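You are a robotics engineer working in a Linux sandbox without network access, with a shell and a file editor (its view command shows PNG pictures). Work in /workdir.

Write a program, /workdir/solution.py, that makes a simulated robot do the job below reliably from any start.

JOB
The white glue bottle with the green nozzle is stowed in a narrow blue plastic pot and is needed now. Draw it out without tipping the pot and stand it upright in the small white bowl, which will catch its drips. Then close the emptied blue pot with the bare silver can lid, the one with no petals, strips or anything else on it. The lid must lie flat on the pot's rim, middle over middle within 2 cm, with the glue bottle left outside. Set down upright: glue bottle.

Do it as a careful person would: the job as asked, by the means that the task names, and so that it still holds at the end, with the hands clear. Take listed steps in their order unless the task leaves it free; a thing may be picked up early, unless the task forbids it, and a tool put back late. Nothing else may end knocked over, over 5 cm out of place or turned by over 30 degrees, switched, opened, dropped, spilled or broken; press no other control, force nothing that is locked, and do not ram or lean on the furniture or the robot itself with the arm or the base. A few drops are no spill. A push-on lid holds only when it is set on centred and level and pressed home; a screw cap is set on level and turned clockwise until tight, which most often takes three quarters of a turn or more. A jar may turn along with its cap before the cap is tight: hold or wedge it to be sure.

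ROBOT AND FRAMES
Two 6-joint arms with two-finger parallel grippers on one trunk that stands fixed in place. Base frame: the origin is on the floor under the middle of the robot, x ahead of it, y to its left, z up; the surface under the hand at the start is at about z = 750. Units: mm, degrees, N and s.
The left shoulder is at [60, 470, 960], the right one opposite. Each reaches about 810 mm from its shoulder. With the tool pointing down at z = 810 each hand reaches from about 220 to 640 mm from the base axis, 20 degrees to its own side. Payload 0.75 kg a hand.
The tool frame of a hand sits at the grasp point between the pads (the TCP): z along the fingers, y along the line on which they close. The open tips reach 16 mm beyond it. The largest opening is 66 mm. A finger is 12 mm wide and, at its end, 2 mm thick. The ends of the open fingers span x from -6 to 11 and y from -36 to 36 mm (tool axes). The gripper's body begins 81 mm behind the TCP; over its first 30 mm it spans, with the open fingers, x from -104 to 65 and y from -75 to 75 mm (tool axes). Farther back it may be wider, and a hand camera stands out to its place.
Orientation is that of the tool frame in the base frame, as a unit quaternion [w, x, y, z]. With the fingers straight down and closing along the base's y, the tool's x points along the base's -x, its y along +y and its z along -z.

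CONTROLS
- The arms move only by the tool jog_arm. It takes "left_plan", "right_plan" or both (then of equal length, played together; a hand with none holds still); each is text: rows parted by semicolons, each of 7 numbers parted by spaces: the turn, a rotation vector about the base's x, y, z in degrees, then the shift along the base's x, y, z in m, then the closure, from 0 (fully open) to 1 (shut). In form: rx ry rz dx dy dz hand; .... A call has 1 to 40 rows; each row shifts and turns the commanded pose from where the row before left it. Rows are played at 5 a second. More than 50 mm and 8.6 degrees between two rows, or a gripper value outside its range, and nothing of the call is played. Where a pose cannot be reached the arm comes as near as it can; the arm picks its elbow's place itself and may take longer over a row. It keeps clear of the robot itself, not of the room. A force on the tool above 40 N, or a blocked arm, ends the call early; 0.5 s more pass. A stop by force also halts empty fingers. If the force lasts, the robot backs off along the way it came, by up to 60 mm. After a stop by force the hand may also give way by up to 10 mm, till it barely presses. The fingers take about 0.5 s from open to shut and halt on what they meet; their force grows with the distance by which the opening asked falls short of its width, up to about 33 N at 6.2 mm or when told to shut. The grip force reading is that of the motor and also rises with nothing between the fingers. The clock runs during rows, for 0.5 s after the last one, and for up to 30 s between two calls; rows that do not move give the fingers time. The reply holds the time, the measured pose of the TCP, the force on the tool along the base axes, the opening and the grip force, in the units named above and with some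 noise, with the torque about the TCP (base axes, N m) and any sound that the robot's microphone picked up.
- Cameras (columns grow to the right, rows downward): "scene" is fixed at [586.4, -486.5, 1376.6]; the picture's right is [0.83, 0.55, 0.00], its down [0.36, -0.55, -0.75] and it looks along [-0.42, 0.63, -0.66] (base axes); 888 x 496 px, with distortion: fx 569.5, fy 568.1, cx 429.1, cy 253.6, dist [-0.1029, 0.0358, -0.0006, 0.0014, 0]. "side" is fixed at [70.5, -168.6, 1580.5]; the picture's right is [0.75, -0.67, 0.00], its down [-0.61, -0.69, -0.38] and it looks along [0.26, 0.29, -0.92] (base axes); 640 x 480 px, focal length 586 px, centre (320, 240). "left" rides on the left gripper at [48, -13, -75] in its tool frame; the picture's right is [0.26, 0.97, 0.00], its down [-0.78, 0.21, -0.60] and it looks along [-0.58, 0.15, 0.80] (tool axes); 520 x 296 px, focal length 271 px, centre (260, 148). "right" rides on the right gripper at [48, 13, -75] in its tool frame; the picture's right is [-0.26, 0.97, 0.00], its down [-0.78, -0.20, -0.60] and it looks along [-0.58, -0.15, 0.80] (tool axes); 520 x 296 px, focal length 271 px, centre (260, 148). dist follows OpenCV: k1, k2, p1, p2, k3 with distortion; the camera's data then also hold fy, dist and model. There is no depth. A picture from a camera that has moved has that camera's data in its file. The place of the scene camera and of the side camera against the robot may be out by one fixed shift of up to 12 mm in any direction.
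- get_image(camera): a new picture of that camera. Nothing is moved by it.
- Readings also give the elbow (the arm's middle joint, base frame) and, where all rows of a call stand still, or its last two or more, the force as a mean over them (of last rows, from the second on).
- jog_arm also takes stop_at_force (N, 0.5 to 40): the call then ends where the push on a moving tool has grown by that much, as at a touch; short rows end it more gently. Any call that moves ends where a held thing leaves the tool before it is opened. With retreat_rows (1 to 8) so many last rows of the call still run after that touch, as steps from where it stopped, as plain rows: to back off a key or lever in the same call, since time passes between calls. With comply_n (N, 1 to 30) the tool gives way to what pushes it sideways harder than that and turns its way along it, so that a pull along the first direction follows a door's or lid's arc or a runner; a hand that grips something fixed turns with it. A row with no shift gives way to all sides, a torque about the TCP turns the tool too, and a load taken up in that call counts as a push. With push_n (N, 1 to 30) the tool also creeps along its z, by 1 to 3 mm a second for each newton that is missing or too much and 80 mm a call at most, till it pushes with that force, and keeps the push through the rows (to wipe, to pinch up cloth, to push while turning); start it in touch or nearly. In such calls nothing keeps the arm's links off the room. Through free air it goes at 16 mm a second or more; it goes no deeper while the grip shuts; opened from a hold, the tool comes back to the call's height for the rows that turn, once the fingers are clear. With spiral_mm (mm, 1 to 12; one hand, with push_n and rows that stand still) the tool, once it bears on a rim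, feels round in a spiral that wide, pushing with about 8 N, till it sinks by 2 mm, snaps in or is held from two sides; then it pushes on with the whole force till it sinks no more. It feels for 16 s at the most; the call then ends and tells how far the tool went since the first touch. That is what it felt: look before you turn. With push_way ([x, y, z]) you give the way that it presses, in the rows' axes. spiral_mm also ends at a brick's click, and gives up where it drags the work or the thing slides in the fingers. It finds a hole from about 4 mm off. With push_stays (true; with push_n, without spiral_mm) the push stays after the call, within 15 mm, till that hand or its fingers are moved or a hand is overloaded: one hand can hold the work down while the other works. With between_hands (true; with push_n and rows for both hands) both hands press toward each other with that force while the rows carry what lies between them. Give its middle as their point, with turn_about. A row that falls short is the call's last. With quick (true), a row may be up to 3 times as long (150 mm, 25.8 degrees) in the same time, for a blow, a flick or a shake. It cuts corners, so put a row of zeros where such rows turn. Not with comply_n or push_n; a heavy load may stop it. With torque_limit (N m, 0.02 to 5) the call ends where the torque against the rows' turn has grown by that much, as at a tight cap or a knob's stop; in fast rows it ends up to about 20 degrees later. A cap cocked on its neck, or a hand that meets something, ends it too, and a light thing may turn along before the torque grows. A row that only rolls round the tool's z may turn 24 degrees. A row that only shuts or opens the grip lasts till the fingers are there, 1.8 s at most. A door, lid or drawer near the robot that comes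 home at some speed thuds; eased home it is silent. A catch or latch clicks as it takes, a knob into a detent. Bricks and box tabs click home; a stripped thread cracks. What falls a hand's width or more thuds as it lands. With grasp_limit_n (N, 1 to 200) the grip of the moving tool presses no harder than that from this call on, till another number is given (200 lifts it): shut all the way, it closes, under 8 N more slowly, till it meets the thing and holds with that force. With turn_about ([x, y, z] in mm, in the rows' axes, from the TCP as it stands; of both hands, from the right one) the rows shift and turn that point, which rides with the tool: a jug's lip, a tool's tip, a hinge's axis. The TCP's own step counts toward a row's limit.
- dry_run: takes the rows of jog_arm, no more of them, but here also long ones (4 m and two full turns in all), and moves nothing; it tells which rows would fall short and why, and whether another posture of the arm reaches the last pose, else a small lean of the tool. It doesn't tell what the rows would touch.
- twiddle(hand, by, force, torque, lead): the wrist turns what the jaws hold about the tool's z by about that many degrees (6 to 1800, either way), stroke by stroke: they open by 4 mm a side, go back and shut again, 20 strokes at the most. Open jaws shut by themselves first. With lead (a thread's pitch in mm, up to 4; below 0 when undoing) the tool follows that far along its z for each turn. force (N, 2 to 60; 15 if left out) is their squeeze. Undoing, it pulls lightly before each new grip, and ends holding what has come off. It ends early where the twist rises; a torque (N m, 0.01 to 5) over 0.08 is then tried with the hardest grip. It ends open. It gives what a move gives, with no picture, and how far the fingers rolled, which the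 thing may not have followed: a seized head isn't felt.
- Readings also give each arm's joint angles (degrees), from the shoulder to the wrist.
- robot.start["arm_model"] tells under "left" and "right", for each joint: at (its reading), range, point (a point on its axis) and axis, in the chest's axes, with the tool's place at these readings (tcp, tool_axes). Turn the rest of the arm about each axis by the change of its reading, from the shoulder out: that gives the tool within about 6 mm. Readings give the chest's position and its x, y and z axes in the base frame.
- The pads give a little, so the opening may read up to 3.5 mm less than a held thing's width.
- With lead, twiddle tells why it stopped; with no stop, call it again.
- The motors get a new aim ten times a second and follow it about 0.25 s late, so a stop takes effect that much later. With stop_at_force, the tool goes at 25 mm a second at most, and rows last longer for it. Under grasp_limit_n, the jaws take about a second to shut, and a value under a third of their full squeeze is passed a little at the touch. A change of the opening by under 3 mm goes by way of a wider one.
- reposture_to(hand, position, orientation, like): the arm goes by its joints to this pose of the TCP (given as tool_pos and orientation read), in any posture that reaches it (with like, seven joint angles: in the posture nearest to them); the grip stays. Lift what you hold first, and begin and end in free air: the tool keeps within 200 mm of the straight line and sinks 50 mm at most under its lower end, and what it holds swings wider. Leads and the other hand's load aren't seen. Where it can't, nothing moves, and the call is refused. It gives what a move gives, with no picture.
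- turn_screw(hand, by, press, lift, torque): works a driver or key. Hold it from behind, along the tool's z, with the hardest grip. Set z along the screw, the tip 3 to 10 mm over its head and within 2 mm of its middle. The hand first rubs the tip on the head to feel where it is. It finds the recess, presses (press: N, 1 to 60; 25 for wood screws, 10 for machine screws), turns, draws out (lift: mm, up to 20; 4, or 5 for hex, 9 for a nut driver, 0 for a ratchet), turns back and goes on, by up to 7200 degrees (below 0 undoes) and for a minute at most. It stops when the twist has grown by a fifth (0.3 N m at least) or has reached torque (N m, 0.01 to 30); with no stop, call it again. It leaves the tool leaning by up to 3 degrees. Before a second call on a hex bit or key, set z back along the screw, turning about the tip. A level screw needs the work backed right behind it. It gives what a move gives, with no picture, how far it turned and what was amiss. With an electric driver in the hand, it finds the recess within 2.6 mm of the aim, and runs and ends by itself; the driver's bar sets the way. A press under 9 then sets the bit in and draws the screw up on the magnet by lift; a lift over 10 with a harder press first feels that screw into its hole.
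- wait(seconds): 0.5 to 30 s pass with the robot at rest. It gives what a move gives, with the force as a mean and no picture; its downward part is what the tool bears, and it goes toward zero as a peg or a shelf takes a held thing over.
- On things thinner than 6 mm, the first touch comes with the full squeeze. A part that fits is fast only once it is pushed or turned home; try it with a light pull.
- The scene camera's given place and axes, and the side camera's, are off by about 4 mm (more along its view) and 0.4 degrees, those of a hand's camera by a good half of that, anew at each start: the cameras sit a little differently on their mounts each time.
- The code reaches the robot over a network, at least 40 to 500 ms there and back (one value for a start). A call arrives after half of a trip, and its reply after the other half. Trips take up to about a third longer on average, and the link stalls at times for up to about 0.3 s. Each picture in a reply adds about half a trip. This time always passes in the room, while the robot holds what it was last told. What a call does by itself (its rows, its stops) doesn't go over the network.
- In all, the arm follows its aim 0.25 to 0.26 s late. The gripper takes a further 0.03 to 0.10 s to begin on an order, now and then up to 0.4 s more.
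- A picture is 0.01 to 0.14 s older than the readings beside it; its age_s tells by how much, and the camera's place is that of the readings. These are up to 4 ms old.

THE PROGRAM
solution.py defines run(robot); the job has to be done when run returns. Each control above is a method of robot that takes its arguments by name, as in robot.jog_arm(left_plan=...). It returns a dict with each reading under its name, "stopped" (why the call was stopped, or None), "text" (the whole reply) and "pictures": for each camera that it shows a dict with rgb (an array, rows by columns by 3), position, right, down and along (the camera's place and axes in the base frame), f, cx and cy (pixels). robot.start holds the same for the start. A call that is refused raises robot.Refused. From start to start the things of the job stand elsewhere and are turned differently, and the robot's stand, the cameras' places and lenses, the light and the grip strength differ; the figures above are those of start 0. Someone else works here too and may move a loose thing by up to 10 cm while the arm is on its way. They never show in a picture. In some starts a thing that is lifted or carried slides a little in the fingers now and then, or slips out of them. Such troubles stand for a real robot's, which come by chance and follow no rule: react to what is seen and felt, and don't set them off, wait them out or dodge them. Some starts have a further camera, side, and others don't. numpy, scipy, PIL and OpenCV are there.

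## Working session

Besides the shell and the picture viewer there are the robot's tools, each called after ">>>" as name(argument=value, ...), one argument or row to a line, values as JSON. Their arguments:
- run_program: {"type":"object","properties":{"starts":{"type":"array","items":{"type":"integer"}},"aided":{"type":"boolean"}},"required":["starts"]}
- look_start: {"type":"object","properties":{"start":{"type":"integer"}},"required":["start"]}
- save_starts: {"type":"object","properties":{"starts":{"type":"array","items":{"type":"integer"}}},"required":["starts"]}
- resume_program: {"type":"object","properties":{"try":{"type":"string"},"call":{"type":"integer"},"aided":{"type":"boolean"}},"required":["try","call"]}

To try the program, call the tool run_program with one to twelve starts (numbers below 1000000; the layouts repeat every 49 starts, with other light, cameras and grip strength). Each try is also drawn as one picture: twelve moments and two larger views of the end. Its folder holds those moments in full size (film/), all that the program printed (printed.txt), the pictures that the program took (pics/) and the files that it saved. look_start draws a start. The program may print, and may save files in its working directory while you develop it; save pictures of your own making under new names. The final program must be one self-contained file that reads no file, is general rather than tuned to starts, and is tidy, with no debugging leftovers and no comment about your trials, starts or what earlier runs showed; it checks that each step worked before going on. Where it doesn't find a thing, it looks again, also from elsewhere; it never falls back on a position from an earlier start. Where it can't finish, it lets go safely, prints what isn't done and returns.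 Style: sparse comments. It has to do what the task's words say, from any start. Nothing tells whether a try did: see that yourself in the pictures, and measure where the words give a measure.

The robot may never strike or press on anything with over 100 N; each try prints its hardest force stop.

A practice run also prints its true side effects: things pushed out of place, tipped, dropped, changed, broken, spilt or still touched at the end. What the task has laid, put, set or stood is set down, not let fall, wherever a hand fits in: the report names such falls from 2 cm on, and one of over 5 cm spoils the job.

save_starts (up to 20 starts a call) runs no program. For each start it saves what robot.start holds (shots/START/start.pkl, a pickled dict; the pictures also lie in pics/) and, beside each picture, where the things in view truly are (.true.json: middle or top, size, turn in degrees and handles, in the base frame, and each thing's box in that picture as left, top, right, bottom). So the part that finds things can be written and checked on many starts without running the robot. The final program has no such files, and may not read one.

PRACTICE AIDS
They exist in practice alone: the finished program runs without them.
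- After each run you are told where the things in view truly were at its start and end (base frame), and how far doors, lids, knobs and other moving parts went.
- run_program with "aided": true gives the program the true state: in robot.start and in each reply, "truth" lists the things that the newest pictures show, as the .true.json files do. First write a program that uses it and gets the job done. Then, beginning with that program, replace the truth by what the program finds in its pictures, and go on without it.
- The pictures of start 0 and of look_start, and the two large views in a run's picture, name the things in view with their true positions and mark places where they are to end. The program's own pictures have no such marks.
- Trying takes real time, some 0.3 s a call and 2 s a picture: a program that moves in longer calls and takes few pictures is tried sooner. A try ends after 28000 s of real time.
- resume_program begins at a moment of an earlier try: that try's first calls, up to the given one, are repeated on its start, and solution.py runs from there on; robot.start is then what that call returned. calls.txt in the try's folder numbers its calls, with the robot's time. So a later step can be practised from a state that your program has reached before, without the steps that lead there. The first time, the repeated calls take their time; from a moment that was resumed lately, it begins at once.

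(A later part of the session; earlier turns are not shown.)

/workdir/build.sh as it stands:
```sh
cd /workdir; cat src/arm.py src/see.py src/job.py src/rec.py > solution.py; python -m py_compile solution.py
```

>>> run_program(
  starts=[100,101,102,103,104,105,106,107,108,109],
)

```text
start 100: the program ran to its end; ended at 255 s after 121 calls; force stops 0; side effects: none; picture: runs/026_start100/film.png
truly, at the start (base frame, mm): glue bottle middle [470.0, -10.0, 812.0], turned -90.0 degrees; bead bowl top [247.0, 5.0, 757.0], turned -55.0 degrees; bare can lid middle [380.0, -210.0, 836.0], turned -90.0 degrees; plastic pot middle [470.0, -10.0, 796.0], turned -90.0 degrees; glue nozzle middle [470.0, -10.0, 883.0], turned to 180.0 degrees (shut 0.0, open 180.0); glue bottle collar middle [470.0, -10.0, 865.0], turned -90.0 degrees; bead jar middle [380.0, -210.0, 792.0], turned -90.0 degrees; bowl middle [247.0, 5.0, 769.0], turned -55.0 degrees; paper rose middle [601.0, 70.0, 802.0], turned -90.0 degrees; hot glue stick middle [531.0, 338.0, 884.0], slid to 0.0 (shut 0.0, open 44.0); paper scrap middle [624.0, 100.0, 790.0]; glue gun switch middle [571.0, 345.0, 907.0], slid to 0.0 (shut 0.0, open 12.0); paper scrap middle [642.0, 75.0, 790.0]; tassel stand middle [672.0, 67.0, 838.0], turned -90.0 degrees; paper sheet middle [570.0, -320.0, 751.0]; paper sheet middle [583.0, -149.0, 750.0]
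truly, at the end (base frame, mm): glue bottle middle [248.0, 1.0, 815.0], turned -104.0 degrees; bead bowl top [247.0, 5.0, 757.0], turned -55.0 degrees; bare can lid middle [472.0, -18.0, 843.0], turned -65.0 degrees; plastic pot middle [472.0, -11.0, 796.0], turned -91.0 degrees; glue nozzle middle [248.0, 1.0, 886.0], turned to 180.0 degrees (shut 0.0, open 180.0); glue bottle collar middle [248.0, 1.0, 868.0], turned -104.0 degrees; bowl middle [247.0, 5.0, 769.0], turned -55.0 degrees; bead jar middle [380.0, -210.0, 792.0], turned -90.0 degrees; paper sheet middle [583.0, -149.0, 750.0]; paper rose middle [666.0, -54.0, 801.0], turned -90.0 degrees; paper rose middle [601.0, 70.0, 802.0], turned -90.0 degrees; pencil middle [697.0, -90.0, 793.0], turned 68.0 degrees; can lid with two petals middle [659.0, -219.0, 791.0], turned -90.0 degrees; tassel stand middle [672.0, 67.0, 838.0], turned -90.0 degrees; paper petal middle [694.0, -194.0, 801.0]; paper scrap middle [642.0, 75.0, 790.0]
truly, parts that move: glue nozzle turns from 0 (shut) to 180 (open) degrees: 180 at the start, 180 to 180 on the way, 180 at the end; hot glue stick slides from 0 (shut) to 44 (open) mm: 0 at the start, 0 to 0 on the way, 0 at the end; glue gun switch slides from 0 (shut) to 12 (open) mm: 0 at the start, 0 to 0 on the way, 0 at the end; glue gun trigger slides from 0 (shut) to 10 (open) mm: -0 at the start, -0 to -0 on the way, -0 at the end

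start 101: the program ran to its end; ended at 442 s after 175 calls; force stops 0; side effects: none; picture: runs/026_start101/film.png
truly, at the start (base frame, mm): glue bottle middle [520.0, -10.0, 812.0], turned -90.0 degrees; bead bowl top [313.0, 139.0, 757.0], turned 110.0 degrees; bare can lid middle [430.0, -210.0, 836.0], turned -90.0 degrees; plastic pot middle [520.0, -10.0, 796.0], turned -90.0 degrees; bead jar middle [430.0, -210.0, 792.0], turned -90.0 degrees; glue nozzle middle [520.0, -10.0, 883.0], turned to 180.0 degrees (shut 0.0, open 180.0); bowl middle [313.0, 139.0, 769.0], turned 110.0 degrees; glue bottle collar middle [520.0, -10.0, 865.0], turned -90.0 degrees; hot glue stick middle [581.0, 338.0, 884.0], slid to 0.0 (shut 0.0, open 44.0); glue gun switch middle [620.0, 345.0, 907.0], slid to 0.0 (shut 0.0, open 12.0); glue gun middle [671.0, 354.0, 838.0], turned 10.0 degrees; paper rose middle [651.0, 70.0, 802.0], turned -90.0 degrees; glue gun trigger middle [666.0, 353.0, 849.0], slid to -0.0 (shut 0.0, open 10.0); paper sheet middle [633.0, -149.0, 750.0]; paper scrap middle [674.0, 100.0, 790.0]; paper scrap middle [692.0, 75.0, 790.0]
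truly, at the end (base frame, mm): glue bottle middle [313.0, 136.0, 815.0], turned -95.0 degrees; bead bowl top [314.0, 139.0, 757.0], turned 111.0 degrees; bare can lid middle [520.0, -18.0, 843.0], turned -78.0 degrees; plastic pot middle [521.0, -11.0, 796.0], turned -91.0 degrees; glue nozzle middle [313.0, 136.0, 886.0], turned to 180.0 degrees (shut 0.0, open 180.0); glue bottle collar middle [313.0, 136.0, 868.0], turned -95.0 degrees; bowl middle [314.0, 138.0, 769.0], turned 111.0 degrees; bead jar middle [430.0, -210.0, 792.0], turned -90.0 degrees; paper sheet middle [633.0, -149.0, 750.0]; paper rose middle [716.0, -54.0, 801.0], turned -90.0 degrees; paper rose middle [651.0, 70.0, 802.0], turned -90.0 degrees; can lid with two petals middle [710.0, -219.0, 791.0], turned -90.0 degrees; pencil middle [747.0, -90.0, 793.0], turned 68.0 degrees; tassel stand middle [722.0, 67.0, 838.0], turned -90.0 degrees; paper petal middle [744.0, -194.0, 801.0]; paper scrap middle [692.0, 75.0, 790.0]
truly, parts that move: glue nozzle turns from 0 (shut) to 180 (open) degrees: 180 at the start, 180 to 180 on the way, 180 at the end; hot glue stick slides from 0 (shut) to 44 (open) mm: 0 at the start, 0 to 0 on the way, 0 at the end; glue gun switch slides from 0 (shut) to 12 (open) mm: 0 at the start, 0 to 0 on the way, 0 at the end; glue gun trigger slides from 0 (shut) to 10 (open) mm: -0 at the start, -0 to -0 on the way, -0 at the end

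start 102: the program ran to its end; ended at 272 s after 123 calls; force stops 0; side effects: none; picture: runs/026_start102/film.png
truly, at the start (base frame, mm): glue bottle middle [520.0, 90.0, 812.0], turned -90.0 degrees; bead bowl top [303.0, 103.0, 757.0], turned 98.0 degrees; bare can lid middle [430.0, -110.0, 836.0], turned -90.0 degrees; plastic pot middle [520.0, 90.0, 796.0], turned -90.0 degrees; glue nozzle middle [520.0, 90.0, 883.0], turned to 180.0 degrees (shut 0.0, open 180.0); glue bottle collar middle [520.0, 90.0, 865.0], turned -90.0 degrees; bowl middle [303.0, 103.0, 769.0], turned 98.0 degrees; bead jar middle [430.0, -110.0, 792.0], turned -90.0 degrees; hot glue stick middle [581.0, 438.0, 884.0], slid to 0.0 (shut 0.0, open 44.0); glue gun switch middle [620.0, 445.0, 907.0], slid to 0.0 (shut 0.0, open 12.0); paper rose middle [651.0, 170.0, 802.0], turned -90.0 degrees; paper scrap middle [674.0, 200.0, 790.0]; paper scrap middle [692.0, 175.0, 790.0]; glue gun middle [671.0, 454.0, 838.0], turned 10.0 degrees; tassel stand middle [722.0, 167.0, 838.0], turned -90.0 degrees; glue gun trigger middle [666.0, 453.0, 849.0], slid to -0.0 (shut 0.0, open 10.0)
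truly, at the end (base frame, mm): glue bottle middle [303.0, 99.0, 815.0], turned -105.0 degrees; bare can lid middle [520.0, 85.0, 843.0], turned -84.0 degrees; plastic pot middle [520.0, 90.0, 796.0], turned -89.0 degrees; glue nozzle middle [303.0, 99.0, 886.0], turned to 180.0 degrees (shut 0.0, open 180.0); glue bottle collar middle [303.0, 99.0, 868.0], turned -105.0 degrees; bowl middle [304.0, 102.0, 769.0], turned 99.0 degrees; bead jar middle [430.0, -110.0, 792.0], turned -90.0 degrees; paper sheet middle [633.0, -49.0, 750.0]; paper rose middle [716.0, 46.0, 801.0], turned -90.0 degrees; paper rose middle [651.0, 170.0, 802.0], turned -90.0 degrees; can lid with two petals middle [710.0, -119.0, 791.0], turned -90.0 degrees; pencil middle [747.0, 10.0, 793.0], turned 68.0 degrees; tassel stand middle [722.0, 167.0, 838.0], turned -90.0 degrees; paper petal middle [744.0, -94.0, 801.0]; paper scrap middle [692.0, 175.0, 790.0]; paper scrap middle [674.0, 200.0, 790.0]
truly, parts that move: glue nozzle turns from 0 (shut) to 180 (open) degrees: 180 at the start, 180 to 180 on the way, 180 at the end; hot glue stick slides from 0 (shut) to 44 (open) mm: 0 at the start, 0 to 0 on the way, 0 at the end; glue gun switch slides from 0 (shut) to 12 (open) mm: 0 at the start, 0 to 0 on the way, 0 at the end; glue gun trigger slides from 0 (shut) to 10 (open) mm: -0 at the start, -0 to -0 on the way, -0 at the end

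start 103: the program ran to its end; ended at 264 s after 133 calls; force stops 0; side effects: none; picture: runs/026_start103/film.png
truly, at the start (base frame, mm): glue bottle middle [470.0, 40.0, 812.0], turned -90.0 degrees; bead bowl top [385.0, 208.0, 757.0], turned 171.0 degrees; bare can lid middle [380.0, -160.0, 836.0], turned -90.0 degrees; plastic pot middle [470.0, 40.0, 796.0], turned -90.0 degrees; hot glue stick middle [531.0, 388.0, 884.0], slid to 0.0 (shut 0.0, open 44.0); glue gun switch middle [571.0, 395.0, 907.0], slid to 0.0 (shut 0.0, open 12.0); glue gun middle [621.0, 404.0, 838.0], turned 10.0 degrees; bowl middle [385.0, 208.0, 769.0], turned 171.0 degrees; glue gun trigger middle [616.0, 403.0, 849.0], slid to -0.0 (shut 0.0, open 10.0); glue nozzle middle [470.0, 40.0, 883.0], turned to 180.0 degrees (shut 0.0, open 180.0); glue bottle collar middle [470.0, 40.0, 865.0], turned -90.0 degrees; paper rose middle [601.0, 120.0, 802.0], turned -90.0 degrees; bead jar middle [380.0, -160.0, 792.0], turned -90.0 degrees; paper scrap middle [624.0, 150.0, 790.0]; battery pack middle [600.0, 400.0, 761.0], turned 10.0 degrees; paper scrap middle [642.0, 125.0, 790.0]
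truly, at the end (base frame, mm): glue bottle middle [388.0, 209.0, 815.0], turned -68.0 degrees; bead bowl top [385.0, 208.0, 757.0], turned 171.0 degrees; bare can lid middle [472.0, 33.0, 843.0], turned -63.0 degrees; plastic pot middle [470.0, 40.0, 796.0], turned -89.0 degrees; glue nozzle middle [388.0, 209.0, 886.0], turned to 180.0 degrees (shut 0.0, open 180.0); glue bottle collar middle [388.0, 209.0, 868.0], turned -68.0 degrees; bowl middle [385.0, 208.0, 769.0], turned 171.0 degrees; hot glue stick middle [531.0, 388.0, 884.0], slid to 0.0 (shut 0.0, open 44.0); bead jar middle [380.0, -160.0, 792.0], turned -90.0 degrees; paper rose middle [666.0, -4.0, 801.0], turned -90.0 degrees; paper sheet middle [583.0, -99.0, 750.0]; glue gun switch middle [571.0, 395.0, 907.0], slid to 0.0 (shut 0.0, open 12.0); paper rose middle [601.0, 120.0, 802.0], turned -90.0 degrees; pencil middle [697.0, -40.0, 793.0], turned 68.0 degrees; can lid with two petals middle [659.0, -169.0, 791.0], turned -90.0 degrees; paper petal middle [694.0, -144.0, 801.0]
truly, parts that move: hot glue stick slides from 0 (shut) to 44 (open) mm: 0 at the start, 0 to 0 on the way, 0 at the end; glue gun switch slides from 0 (shut) to 12 (open) mm: 0 at the start, 0 to 0 on the way, 0 at the end; glue gun trigger slides from 0 (shut) to 10 (open) mm: -0 at the start, -0 to -0 on the way, -0 at the end; glue nozzle turns from 0 (shut) to 180 (open) degrees: 180 at the start, 180 to 180 on the way, 180 at the end

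start 104: the program ran to its end; ended at 263 s after 128 calls; force stops 0; side effects: none; picture: runs/026_start104/film.png
truly, at the start (base frame, mm): glue bottle middle [520.0, 40.0, 812.0], turned -90.0 degrees; bead bowl top [377.0, -26.0, 757.0], turned -108.0 degrees; bare can lid middle [430.0, -160.0, 836.0], turned -90.0 degrees; plastic pot middle [520.0, 40.0, 796.0], turned -90.0 degrees; glue nozzle middle [520.0, 40.0, 883.0], turned to 180.0 degrees (shut 0.0, open 180.0); glue bottle collar middle [520.0, 40.0, 865.0], turned -90.0 degrees; bowl middle [377.0, -26.0, 769.0], turned -108.0 degrees; hot glue stick middle [581.0, 388.0, 884.0], slid to 0.0 (shut 0.0, open 44.0); bead jar middle [430.0, -160.0, 792.0], turned -90.0 degrees; paper rose middle [651.0, 120.0, 802.0], turned -90.0 degrees; glue gun switch middle [621.0, 395.0, 907.0], slid to 0.0 (shut 0.0, open 12.0); paper scrap middle [674.0, 150.0, 790.0]; paper scrap middle [692.0, 125.0, 790.0]; glue gun middle [671.0, 404.0, 838.0], turned 10.0 degrees; tassel stand middle [722.0, 117.0, 838.0], turned -90.0 degrees; glue gun trigger middle [666.0, 403.0, 849.0], slid to -0.0 (shut 0.0, open 10.0)
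truly, at the end (base frame, mm): glue bottle middle [377.0, -28.0, 815.0], turned -99.0 degrees; bead bowl top [377.0, -26.0, 757.0], turned -108.0 degrees; bare can lid middle [522.0, 32.0, 843.0], turned -75.0 degrees; plastic pot middle [521.0, 39.0, 796.0], turned -91.0 degrees; glue nozzle middle [377.0, -28.0, 886.0], turned to 180.0 degrees (shut 0.0, open 180.0); glue bottle collar middle [377.0, -28.0, 868.0], turned -99.0 degrees; bowl middle [377.0, -26.0, 769.0], turned -108.0 degrees; bead jar middle [430.0, -160.0, 792.0], turned -90.0 degrees; paper sheet middle [633.0, -99.0, 750.0]; paper rose middle [716.0, -4.0, 801.0], turned -90.0 degrees; paper rose middle [651.0, 120.0, 802.0], turned -90.0 degrees; can lid with two petals middle [709.0, -169.0, 791.0], turned -90.0 degrees; pencil middle [747.0, -40.0, 793.0], turned 68.0 degrees; paper petal middle [744.0, -144.0, 801.0]; tassel stand middle [722.0, 117.0, 838.0], turned -90.0 degrees; paper scrap middle [692.0, 125.0, 790.0]
truly, parts that move: glue nozzle turns from 0 (shut) to 180 (open) degrees: 180 at the start, 180 to 180 on the way, 180 at the end; hot glue stick slides from 0 (shut) to 44 (open) mm: 0 at the start, 0 to 0 on the way, 0 at the end; glue gun switch slides from 0 (shut) to 12 (open) mm: 0 at the start, 0 to 0 on the way, 0 at the end; glue gun trigger slides from 0 (shut) to 10 (open) mm: -0 at the start, -0 to -0 on the way, -0 at the end

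start 105: the program ran to its end; ended at 273 s after 125 calls; force stops 0; side effects: none; picture: runs/026_start105/film.png
truly, at the start (base frame, mm): glue bottle middle [470.0, -10.0, 812.0], turned -90.0 degrees; bead bowl top [262.0, -92.0, 757.0], turned -100.0 degrees; bare can lid middle [380.0, -210.0, 836.0], turned -90.0 degrees; plastic pot middle [470.0, -10.0, 796.0], turned -90.0 degrees; glue nozzle middle [470.0, -10.0, 883.0], turned to 180.0 degrees (shut 0.0, open 180.0); glue bottle collar middle [470.0, -10.0, 865.0], turned -90.0 degrees; bead jar middle [380.0, -210.0, 792.0], turned -90.0 degrees; bowl middle [262.0, -92.0, 769.0], turned -100.0 degrees; paper rose middle [601.0, 70.0, 802.0], turned -90.0 degrees; paper scrap middle [624.0, 100.0, 790.0]; paper sheet middle [570.0, -320.0, 751.0]; paper scrap middle [642.0, 75.0, 790.0]; tassel stand middle [672.0, 67.0, 838.0], turned -90.0 degrees; can lid with two petals middle [659.0, -219.0, 791.0], turned -90.0 degrees; paper sheet middle [583.0, -149.0, 750.0]; glue gun middle [621.0, 354.0, 838.0], turned 10.0 degrees
truly, at the end (base frame, mm): glue bottle middle [262.0, -93.0, 815.0], turned -110.0 degrees; bead bowl top [262.0, -92.0, 757.0], turned -100.0 degrees; bare can lid middle [473.0, -19.0, 843.0], turned -66.0 degrees; plastic pot middle [474.0, -9.0, 796.0], turned -91.0 degrees; glue nozzle middle [262.0, -93.0, 886.0], turned to 180.0 degrees (shut 0.0, open 180.0); glue bottle collar middle [262.0, -93.0, 868.0], turned -110.0 degrees; bowl middle [262.0, -92.0, 769.0], turned -100.0 degrees; bead jar middle [380.0, -210.0, 792.0], turned -90.0 degrees; paper rose middle [666.0, -54.0, 801.0], turned -90.0 degrees; paper sheet middle [583.0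, -149.0, 750.0]; paper rose middle [601.0, 70.0, 802.0], turned -90.0 degrees; pencil middle [697.0, -90.0, 793.0], turned 68.0 degrees; can lid with two petals middle [659.0, -219.0, 791.0], turned -90.0 degrees; tassel stand middle [672.0, 67.0, 838.0], turned -90.0 degrees; paper petal middle [694.0, -194.0, 801.0]; paper scrap middle [642.0, 75.0, 790.0]
truly, parts that move: glue nozzle turns from 0 (shut) to 180 (open) degrees: 180 at the start, 180 to 180 on the way, 180 at the end; hot glue stick slides from 0 (shut) to 44 (open) mm: 0 at the start, 0 to 0 on the way, 0 at the end; glue gun trigger slides from 0 (shut) to 10 (open) mm: -0 at the start, -0 to -0 on the way, -0 at the end

start 106: the program ran to its end; ended at 304 s after 126 calls; force stops 0; side effects: none; picture: runs/026_start106/film.png
truly, at the start (base frame, mm): glue bottle middle [520.0, 40.0, 812.0], turned -90.0 degrees; bead bowl top [385.0, 114.0, 757.0], turned -94.0 degrees; bare can lid middle [430.0, -160.0, 836.0], turned -90.0 degrees; plastic pot middle [520.0, 40.0, 796.0], turned -90.0 degrees; glue nozzle middle [520.0, 40.0, 883.0], turned to 180.0 degrees (shut 0.0, open 180.0); bowl middle [385.0, 114.0, 769.0], turned -94.0 degrees; glue bottle collar middle [520.0, 40.0, 865.0], turned -90.0 degrees; hot glue stick middle [581.0, 388.0, 884.0], slid to 0.0 (shut 0.0, open 44.0); bead jar middle [430.0, -160.0, 792.0], turned -90.0 degrees; paper rose middle [651.0, 120.0, 802.0], turned -90.0 degrees; glue gun switch middle [621.0, 395.0, 907.0], slid to 0.0 (shut 0.0, open 12.0); paper scrap middle [674.0, 150.0, 790.0]; paper scrap middle [692.0, 125.0, 790.0]; glue gun middle [671.0, 404.0, 838.0], turned 10.0 degrees; tassel stand middle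 [722.0, 117.0, 838.0], turned -90.0 degrees; glue gun trigger middle [666.0, 403.0, 849.0], slid to -0.0 (shut 0.0, open 10.0)
truly, at the end (base frame, mm): glue bottle middle [384.0, 112.0, 815.0], turned -92.0 degrees; bead bowl top [385.0, 114.0, 757.0], turned -93.0 degrees; bare can lid middle [522.0, 33.0, 843.0], turned -76.0 degrees; plastic pot middle [520.0, 39.0, 796.0], turned -90.0 degrees; glue nozzle middle [384.0, 112.0, 886.0], turned to 180.0 degrees (shut 0.0, open 180.0); glue bottle collar middle [384.0, 112.0, 868.0], turned -92.0 degrees; bowl middle [385.0, 114.0, 769.0], turned -93.0 degrees; bead jar middle [430.0, -160.0, 792.0], turned -90.0 degrees; paper sheet middle [633.0, -99.0, 750.0]; paper rose middle [716.0, -4.0, 801.0], turned -90.0 degrees; paper rose middle [651.0, 120.0, 802.0], turned -90.0 degrees; pencil middle [747.0, -40.0, 793.0], turned 68.0 degrees; can lid with two petals middle [709.0, -169.0, 791.0], turned -90.0 degrees; tassel stand middle [722.0, 117.0, 838.0], turned -90.0 degrees; paper petal middle [744.0, -144.0, 801.0]; paper scrap middle [692.0, 125.0, 790.0]
truly, parts that move: glue nozzle turns from 0 (shut) to 180 (open) degrees: 180 at the start, 180 to 180 on the way, 180 at the end; hot glue stick slides from 0 (shut) to 44 (open) mm: 0 at the start, 0 to 0 on the way, 0 at the end; glue gun switch slides from 0 (shut) to 12 (open) mm: 0 at the start, 0 to 0 on the way, 0 at the end; glue gun trigger slides from 0 (shut) to 10 (open) mm: -0 at the start, -0 to -0 on the way, -0 at the end

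start 107: the program ran to its end; ended at 244 s after 119 calls; force stops 0; side effects: none; picture: runs/026_start107/film.png
truly, at the start (base frame, mm): glue bottle middle [470.0, -10.0, 812.0], turned -90.0 degrees; bead bowl top [373.0, -48.0, 757.0], turned 85.0 degrees; bare can lid middle [380.0, -210.0, 836.0], turned -90.0 degrees; plastic pot middle [470.0, -10.0, 796.0], turned -90.0 degrees; glue nozzle middle [470.0, -10.0, 883.0], turned to 180.0 degrees (shut 0.0, open 180.0); glue bottle collar middle [470.0, -10.0, 865.0], turned -90.0 degrees; bead jar middle [380.0, -210.0, 792.0], turned -90.0 degrees; bowl middle [373.0, -48.0, 769.0], turned 85.0 degrees; paper sheet middle [570.0, -320.0, 751.0]; can lid with two petals middle [660.0, -219.0, 791.0], turned -90.0 degrees; ruler middle [685.0, -304.0, 791.0], turned -121.0 degrees; paper rose middle [601.0, 70.0, 802.0], turned -90.0 degrees; hot glue stick middle [531.0, 338.0, 884.0], slid to 0.0 (shut 0.0, open 44.0); paper sheet middle [583.0, -149.0, 750.0]; paper strip middle [707.0, -329.0, 792.0]; paper petal middle [703.0, -216.0, 802.0]
truly, at the end (base frame, mm): glue bottle middle [372.0, -52.0, 815.0], turned -91.0 degrees; bead bowl top [373.0, -49.0, 757.0], turned 85.0 degrees; bare can lid middle [472.0, -18.0, 843.0], turned -65.0 degrees; plastic pot middle [473.0, -9.0, 796.0], turned -91.0 degrees; glue nozzle middle [372.0, -52.0, 886.0], turned to 180.0 degrees (shut 0.0, open 180.0); glue bottle collar middle [372.0, -52.0, 868.0], turned -91.0 degrees; bowl middle [373.0, -49.0, 769.0], turned 85.0 degrees; bead jar middle [380.0, -210.0, 792.0], turned -90.0 degrees; paper rose middle [666.0, -54.0, 801.0], turned -90.0 degrees; paper sheet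 middle [583.0, -149.0, 750.0]; paper rose middle [601.0, 70.0, 802.0], turned -90.0 degrees; pencil middle [697.0, -90.0, 793.0], turned 68.0 degrees; can lid with two petals middle [660.0, -219.0, 791.0], turned -90.0 degrees; paper petal middle [694.0, -194.0, 801.0]; tassel stand middle [672.0, 67.0, 838.0], turned -90.0 degrees; paper scrap middle [642.0, 75.0, 790.0]
truly, parts that move: glue nozzle turns from 0 (shut) to 180 (open) degrees: 180 at the start, 180 to 180 on the way, 180 at the end; hot glue stick slides from 0 (shut) to 44 (open) mm: 0 at the start, 0 to 0 on the way, 0 at the end; glue gun switch slides from 0 (shut) to 12 (open) mm: 0 at the start, 0 to 0 on the way, 0 at the end; glue gun trigger slides from 0 (shut) to 10 (open) mm: -0 at the start, -0 to -0 on the way, -0 at the end

start 108: the program ran to its end; ended at 372 s after 182 calls; force stops 0; side effects: none; picture: runs/026_start108/film.png
truly, at the start (base frame, mm): glue bottle middle [520.0, -10.0, 812.0], turned -90.0 degrees; bead bowl top [318.0, -13.0, 757.0], turned 10.0 degrees; bare can lid middle [430.0, -210.0, 836.0], turned -90.0 degrees; plastic pot middle [520.0, -10.0, 796.0], turned -90.0 degrees; bead jar middle [430.0, -210.0, 792.0], turned -90.0 degrees; glue nozzle middle [520.0, -10.0, 883.0], turned to 180.0 degrees (shut 0.0, open 180.0); glue bottle collar middle [520.0, -10.0, 865.0], turned -90.0 degrees; bowl middle [318.0, -13.0, 769.0], turned 10.0 degrees; paper sheet middle [633.0, -149.0, 750.0]; paper sheet middle [620.0, -320.0, 751.0]; can lid with two petals middle [709.0, -219.0, 791.0], turned -90.0 degrees; paper rose middle [716.0, -54.0, 801.0], turned -90.0 degrees; paper petal middle [744.0, -194.0, 801.0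]; hot glue stick middle [581.0, 338.0, 884.0], slid to 0.0 (shut 0.0, open 44.0); paper petal middle [753.0, -216.0, 802.0]; paper rose middle [651.0, 70.0, 802.0], turned -90.0 degrees
truly, at the end (base frame, mm): glue bottle middle [316.0, -13.0, 815.0], turned -98.0 degrees; bead bowl top [318.0, -14.0, 757.0], turned 11.0 degrees; bare can lid middle [522.0, -17.0, 843.0], turned -65.0 degrees; plastic pot middle [522.0, -15.0, 796.0], turned -95.0 degrees; glue nozzle middle [316.0, -13.0, 886.0], turned to 180.0 degrees (shut 0.0, open 180.0); glue bottle collar middle [316.0, -13.0, 868.0], turned -98.0 degrees; bowl middle [318.0, -14.0, 769.0], turned 11.0 degrees; bead jar middle [430.0, -210.0, 792.0], turned -90.0 degrees; paper sheet middle [633.0, -149.0, 750.0]; paper rose middle [716.0, -54.0, 801.0], turned -90.0 degrees; paper rose middle [651.0, 70.0, 802.0], turned -90.0 degrees; can lid with two petals middle [709.0, -219.0, 791.0], turned -90.0 degrees; pencil middle [747.0, -90.0, 793.0], turned 68.0 degrees; paper petal middle [744.0, -194.0, 801.0]; tassel stand middle [722.0, 67.0, 838.0], turned -90.0 degrees; paper petal middle [753.0, -216.0, 802.0]
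truly, parts that move: glue nozzle turns from 0 (shut) to 180 (open) degrees: 180 at the start, 180 to 180 on the way, 180 at the end; hot glue stick slides from 0 (shut) to 44 (open) mm: 0 at the start, 0 to 0 on the way, 0 at the end; glue gun switch slides from 0 (shut) to 12 (open) mm: 0 at the start, 0 to 0 on the way, 0 at the end; glue gun trigger slides from 0 (shut) to 10 (open) mm: -0 at the start, -0 to -0 on the way, -0 at the end

start 109: the program ran to its end; ended at 229 s after 112 calls; force stops 0; side effects: none; picture: runs/026_start109/film.png
truly, at the start (base frame, mm): glue bottle middle [520.0, 90.0, 812.0], turned -90.0 degrees; bead bowl top [389.0, 177.0, 757.0], turned 129.0 degrees; bare can lid middle [430.0, -110.0, 836.0], turned -90.0 degrees; plastic pot middle [520.0, 90.0, 796.0], turned -90.0 degrees; glue nozzle middle [520.0, 90.0, 883.0], turned to 180.0 degrees (shut 0.0, open 180.0); glue bottle collar middle [520.0, 90.0, 865.0], turned -90.0 degrees; bowl middle [389.0, 177.0, 769.0], turned 129.0 degrees; paper rose middle [651.0, 170.0, 802.0], turned -90.0 degrees; hot glue stick middle [581.0, 438.0, 884.0], slid to 0.0 (shut 0.0, open 44.0); paper scrap middle [674.0, 200.0, 790.0]; glue gun switch middle [621.0, 445.0, 907.0], slid to 0.0 (shut 0.0, open 12.0); bead jar middle [430.0, -110.0, 792.0], turned -90.0 degrees; paper scrap middle [692.0, 175.0, 790.0]; tassel stand middle [722.0, 167.0, 838.0], turned -90.0 degrees; glue gun middle [671.0, 454.0, 838.0], turned 10.0 degrees; wiping cloth middle [699.0, 253.0, 751.0]
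truly, at the end (base frame, mm): glue bottle middle [387.0, 177.0, 815.0], turned -101.0 degrees; bead bowl top [389.0, 176.0, 757.0], turned 129.0 degrees; bare can lid middle [513.0, 91.0, 843.0], turned -146.0 degrees; plastic pot middle [520.0, 90.0, 796.0], turned -90.0 degrees; glue nozzle middle [387.0, 177.0, 886.0], turned to 180.0 degrees (shut 0.0, open 180.0); glue bottle collar middle [387.0, 177.0, 868.0], turned -101.0 degrees; bowl middle [389.0, 176.0, 769.0], turned 129.0 degrees; bead jar middle [430.0, -110.0, 792.0], turned -90.0 degrees; paper rose middle [651.0, 170.0, 802.0], turned -90.0 degrees; paper sheet middle [633.0, -49.0, 750.0]; hot glue stick middle [581.0, 438.0, 884.0], slid to 0.0 (shut 0.0, open 44.0); paper rose middle [716.0, 46.0, 801.0], turned -90.0 degrees; paper scrap middle [674.0, 200.0, 790.0]; paper scrap middle [692.0, 175.0, 790.0]; tassel stand middle [722.0, 167.0, 838.0], turned -90.0 degrees; glue gun switch middle [621.0, 445.0, 907.0], slid to 0.0 (shut 0.0, open 12.0)
truly, parts that move: glue nozzle turns from 0 (shut) to 180 (open) degrees: 180 at the start, 180 to 180 on the way, 180 at the end; hot glue stick slides from 0 (shut) to 44 (open) mm: 0 at the start, 0 to 0 on the way, 0 at the end; glue gun switch slides from 0 (shut) to 12 (open) mm: 0 at the start, 0 to 0 on the way, 0 at the end; glue gun trigger slides from 0 (shut) to 10 (open) mm: -0 at the start, -0 to -0 on the way, -0 at the end
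```

```bash
cd /workdir; for s in 100 101 102 103 104 105 106 107 108 109; do echo "$s: $(cat runs/026_start$s/printed.txt | head -5)"; done; ls runs/026_start101; cut -c1-170 runs/026_start101/calls.txt | sed -n 1,100p
```

```text
100: 
101: 
102: 
103: 
104: 
105: 
106: 
107: 
108: 
109: 
calls.txt
film
film.png
pics
printed.txt
solution.py
1 3.2 s jog_arm
2 5.6 s reposture_to
3 6.1 s get_image
4 7.1 s get_image
5 8.0 s get_image
6 18.6 s jog_arm
7 19.1 s get_image
8 22.5 s jog_arm
9 23.0 s get_image
10 26.3 s jog_arm
11 30.2 s jog_arm
12 30.7 s get_image
13 34.6 s jog_arm
14 35.2 s get_image
15 38.3 s jog_arm
16 41.2 s jog_arm
17 43.4 s jog_arm
18 45.6 s jog_arm
19 46.2 s get_image
20 50.0 s jog_arm
21 50.5 s get_image
22 54.8 s jog_arm
23 55.4 s get_image
24 59.5 s jog_arm
25 60.0 s get_image
26 63.3 s jog_arm
27 65.4 s jog_arm
28 71.8 s jog_arm
29 72.3 s get_image
30 79.2 s jog_arm
31 79.7 s get_image
32 85.1 s jog_arm
33 85.5 s get_image
34 91.7 s jog_arm
35 92.1 s get_image
36 93.1 s get_image
37 94.0 s get_image
38 99.8 s get_image
39 106.7 s jog_arm
40 107.2 s get_image
41 110.0 s get_image
42 116.0 s jog_arm
43 116.5 s get_image
44 121.2 s jog_arm
45 123.3 s jog_arm
46 125.5 s jog_arm
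47 127.7 s jog_arm
48 130.0 s jog_arm
49 132.2 s jog_arm
50 134.5 s jog_arm
51 136.8 s jog_arm
52 139.1 s jog_arm
53 141.3 s jog_arm
54 143.6 s jog_arm
55 145.8 s jog_arm
56 147.8 s jog_arm
57 149.4 s jog_arm
58 153.3 s jog_arm
59 154.9 s jog_arm
60 158.3 s jog_arm
61 158.9 s get_image
62 162.3 s jog_arm
63 162.9 s get_image
64 166.1 s jog_arm
65 169.6 s jog_arm
66 170.1 s get_image
67 173.9 s jog_arm
68 174.5 s get_image
69 177.8 s jog_arm
70 180.6 s jog_arm
71 181.1 s get_image
72 185.5 s jog_arm
73 187.8 s jog_arm
74 188.2 s get_image
75 191.7 s jog_arm
76 193.7 s jog_arm
77 200.2 s jog_arm
78 200.8 s get_image
79 207.5 s jog_arm
80 208.0 s get_image
81 213.4 s jog_arm
82 213.9 s get_image
83 220.4 s jog_arm
84 220.9 s get_image
85 226.3 s jog_arm
86 228.6 s jog_arm
87 230.8 s jog_arm
88 233.0 s jog_arm
89 235.2 s jog_arm
90 237.3 s jog_arm
91 239.6 s jog_arm
92 241.8 s jog_arm
93 244.0 s jog_arm
94 246.2 s jog_arm
95 248.4 s jog_arm
96 250.7 s jog_arm
97 251.2 s get_image
98 255.6 s jog_arm
99 257.2 s jog_arm
100 261.0 s jog_arm
```

View /workdir/runs/026_start101/film.png

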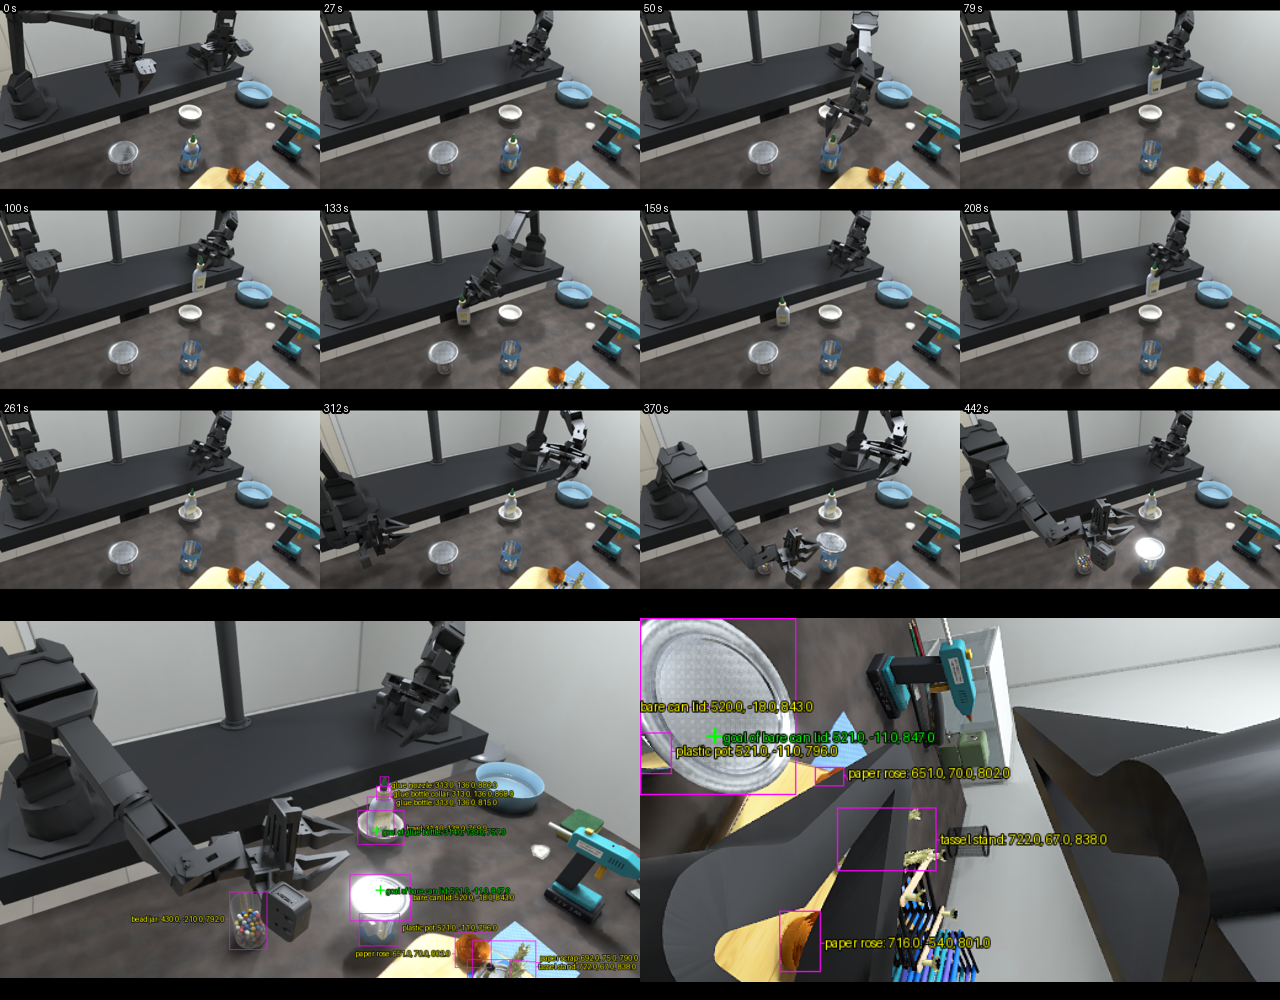

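View /workdir/runs/026_start108/film.png

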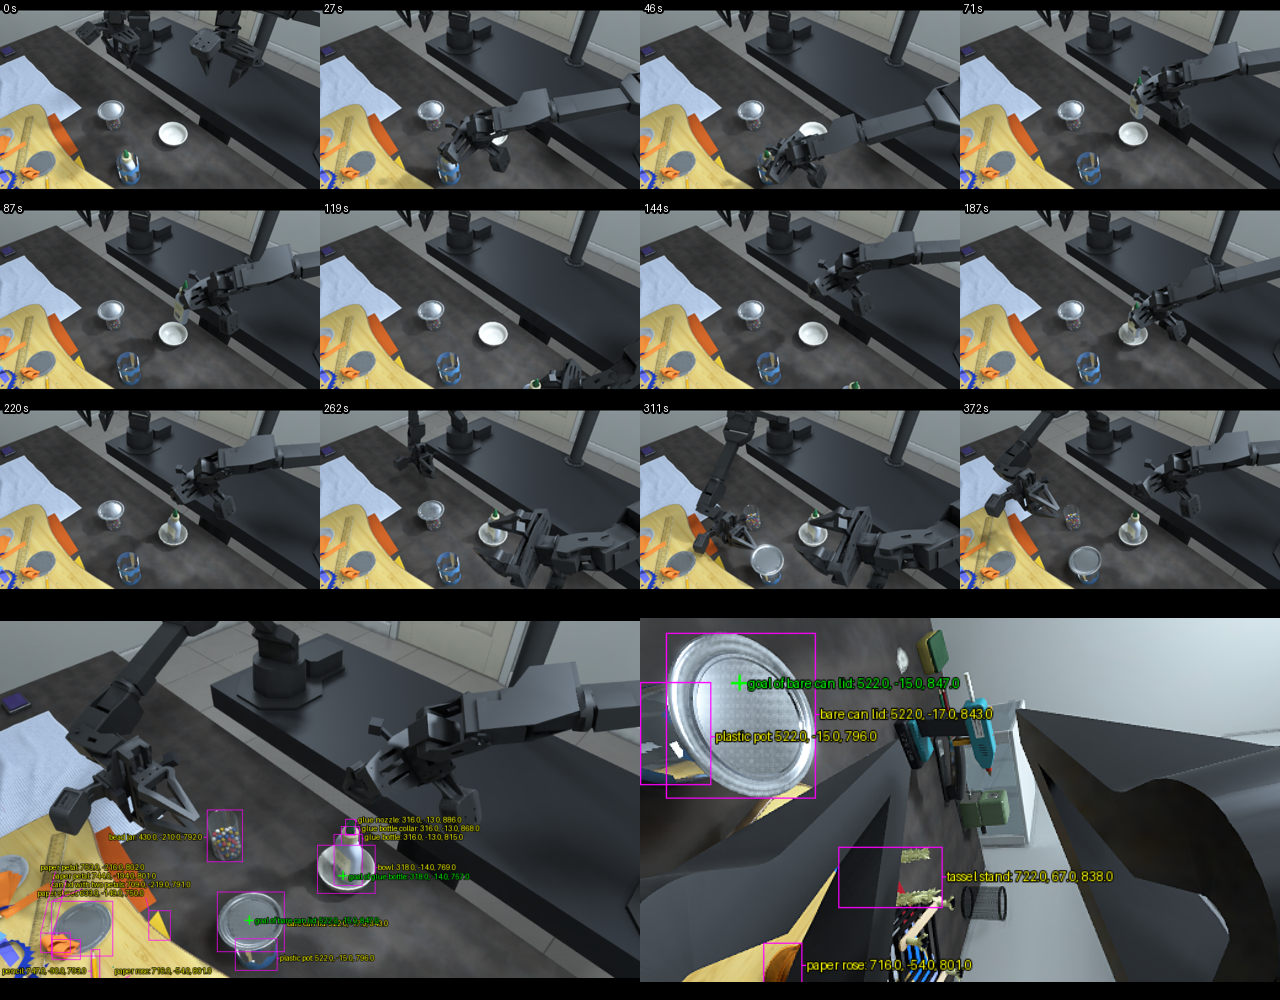

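```bash
cd /workdir && cp solution.py final_v1.py && sh build.sh && tail -c 700 solution.py | head -5
```

```text
le.dump(rec.log, open('log.pkl', 'wb'))

DROPS = []
_set = Job.set_bottle
def _dropping(self, place):
```

>>> run_program(
  starts=[101,108],
  aided=true,
)

```text
start 101: the program ran to its end; ended at 440 s after 163 calls; force stops 0; side effects: none; picture: runs/027_start101/film.png
truly, at the start (base frame, mm): glue bottle middle [520.0, -10.0, 812.0], turned -90.0 degrees; bead bowl top [313.0, 139.0, 757.0], turned 110.0 degrees; bare can lid middle [430.0, -210.0, 836.0], turned -90.0 degrees; plastic pot middle [520.0, -10.0, 796.0], turned -90.0 degrees; bead jar middle [430.0, -210.0, 792.0], turned -90.0 degrees; glue nozzle middle [520.0, -10.0, 883.0], turned to 180.0 degrees (shut 0.0, open 180.0); bowl middle [313.0, 139.0, 769.0], turned 110.0 degrees; glue bottle collar middle [520.0, -10.0, 865.0], turned -90.0 degrees; hot glue stick middle [581.0, 338.0, 884.0], slid to 0.0 (shut 0.0, open 44.0); glue gun switch middle [620.0, 345.0, 907.0], slid to 0.0 (shut 0.0, open 12.0); glue gun middle [671.0, 354.0, 838.0], turned 10.0 degrees; paper rose middle [651.0, 70.0, 802.0], turned -90.0 degrees; glue gun trigger middle [666.0, 353.0, 849.0], slid to -0.0 (shut 0.0, open 10.0); paper sheet middle [633.0, -149.0, 750.0]; paper scrap middle [674.0, 100.0, 790.0]; paper scrap middle [692.0, 75.0, 790.0]
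truly, at the end (base frame, mm): glue bottle middle [316.0, 134.0, 815.0], turned -92.0 degrees; bead bowl top [313.0, 138.0, 757.0], turned 110.0 degrees; bare can lid middle [517.0, -15.0, 843.0], turned -78.0 degrees; plastic pot middle [520.0, -11.0, 796.0], turned -90.0 degrees; glue nozzle middle [316.0, 134.0, 886.0], turned to 180.0 degrees (shut 0.0, open 180.0); glue bottle collar middle [316.0, 134.0, 868.0], turned -92.0 degrees; bowl middle [313.0, 138.0, 769.0], turned 110.0 degrees; bead jar middle [430.0, -210.0, 792.0], turned -90.0 degrees; paper sheet middle [633.0, -149.0, 750.0]; paper rose middle [716.0, -54.0, 801.0], turned -90.0 degrees; paper rose middle [651.0, 70.0, 802.0], turned -90.0 degrees; pencil middle [747.0, -90.0, 793.0], turned 68.0 degrees; can lid with two petals middle [710.0, -219.0, 791.0], turned -90.0 degrees; tassel stand middle [722.0, 67.0, 838.0], turned -90.0 degrees; paper petal middle [744.0, -194.0, 801.0]; paper scrap middle [692.0, 75.0, 790.0]
truly, parts that move: glue nozzle turns from 0 (shut) to 180 (open) degrees: 180 at the start, 180 to 180 on the way, 180 at the end; hot glue stick slides from 0 (shut) to 44 (open) mm: 0 at the start, 0 to 0 on the way, 0 at the end; glue gun switch slides from 0 (shut) to 12 (open) mm: 0 at the start, 0 to 0 on the way, 0 at the end; glue gun trigger slides from 0 (shut) to 10 (open) mm: -0 at the start, -0 to -0 on the way, -0 at the end

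start 108: the program ran to its end; ended at 400 s after 186 calls; force stops 0; side effects: none; picture: runs/027_start108/film.png
truly, at the start (base frame, mm): glue bottle middle [520.0, -10.0, 812.0], turned -90.0 degrees; bead bowl top [318.0, -13.0, 757.0], turned 10.0 degrees; bare can lid middle [430.0, -210.0, 836.0], turned -90.0 degrees; plastic pot middle [520.0, -10.0, 796.0], turned -90.0 degrees; bead jar middle [430.0, -210.0, 792.0], turned -90.0 degrees; glue nozzle middle [520.0, -10.0, 883.0], turned to 180.0 degrees (shut 0.0, open 180.0); glue bottle collar middle [520.0, -10.0, 865.0], turned -90.0 degrees; bowl middle [318.0, -13.0, 769.0], turned 10.0 degrees; paper sheet middle [633.0, -149.0, 750.0]; paper sheet middle [620.0, -320.0, 751.0]; can lid with two petals middle [709.0, -219.0, 791.0], turned -90.0 degrees; paper rose middle [716.0, -54.0, 801.0], turned -90.0 degrees; paper petal middle [744.0, -194.0, 801.0]; hot glue stick middle [581.0, 338.0, 884.0], slid to 0.0 (shut 0.0, open 44.0); paper petal middle [753.0, -216.0, 802.0]; paper rose middle [651.0, 70.0, 802.0], turned -90.0 degrees
truly, at the end (base frame, mm): glue bottle middle [317.0, -15.0, 815.0], turned -97.0 degrees; bead bowl top [318.0, -14.0, 757.0], turned 11.0 degrees; bare can lid middle [522.0, -17.0, 843.0], turned -65.0 degrees; plastic pot middle [522.0, -16.0, 796.0], turned -92.0 degrees; glue nozzle middle [317.0, -15.0, 886.0], turned to 180.0 degrees (shut 0.0, open 180.0); glue bottle collar middle [317.0, -15.0, 868.0], turned -97.0 degrees; bowl middle [318.0, -14.0, 769.0], turned 11.0 degrees; bead jar middle [430.0, -210.0, 792.0], turned -90.0 degrees; paper sheet middle [633.0, -149.0, 750.0]; paper rose middle [716.0, -54.0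, 801.0], turned -90.0 degrees; paper rose middle [651.0, 70.0, 802.0], turned -90.0 degrees; can lid with two petals middle [709.0, -219.0, 791.0], turned -90.0 degrees; pencil middle [747.0, -90.0, 793.0], turned 68.0 degrees; paper petal middle [744.0, -194.0, 801.0]; tassel stand middle [722.0, 67.0, 838.0], turned -90.0 degrees; paper petal middle [753.0, -216.0, 802.0]
truly, parts that move: glue nozzle turns from 0 (shut) to 180 (open) degrees: 180 at the start, 180 to 180 on the way, 180 at the end; hot glue stick slides from 0 (shut) to 44 (open) mm: 0 at the start, 0 to 0 on the way, 0 at the end; glue gun switch slides from 0 (shut) to 12 (open) mm: 0 at the start, 0 to 0 on the way, 0 at the end; glue gun trigger slides from 0 (shut) to 10 (open) mm: -0 at the start, -0 to -0 on the way, -0 at the end
```

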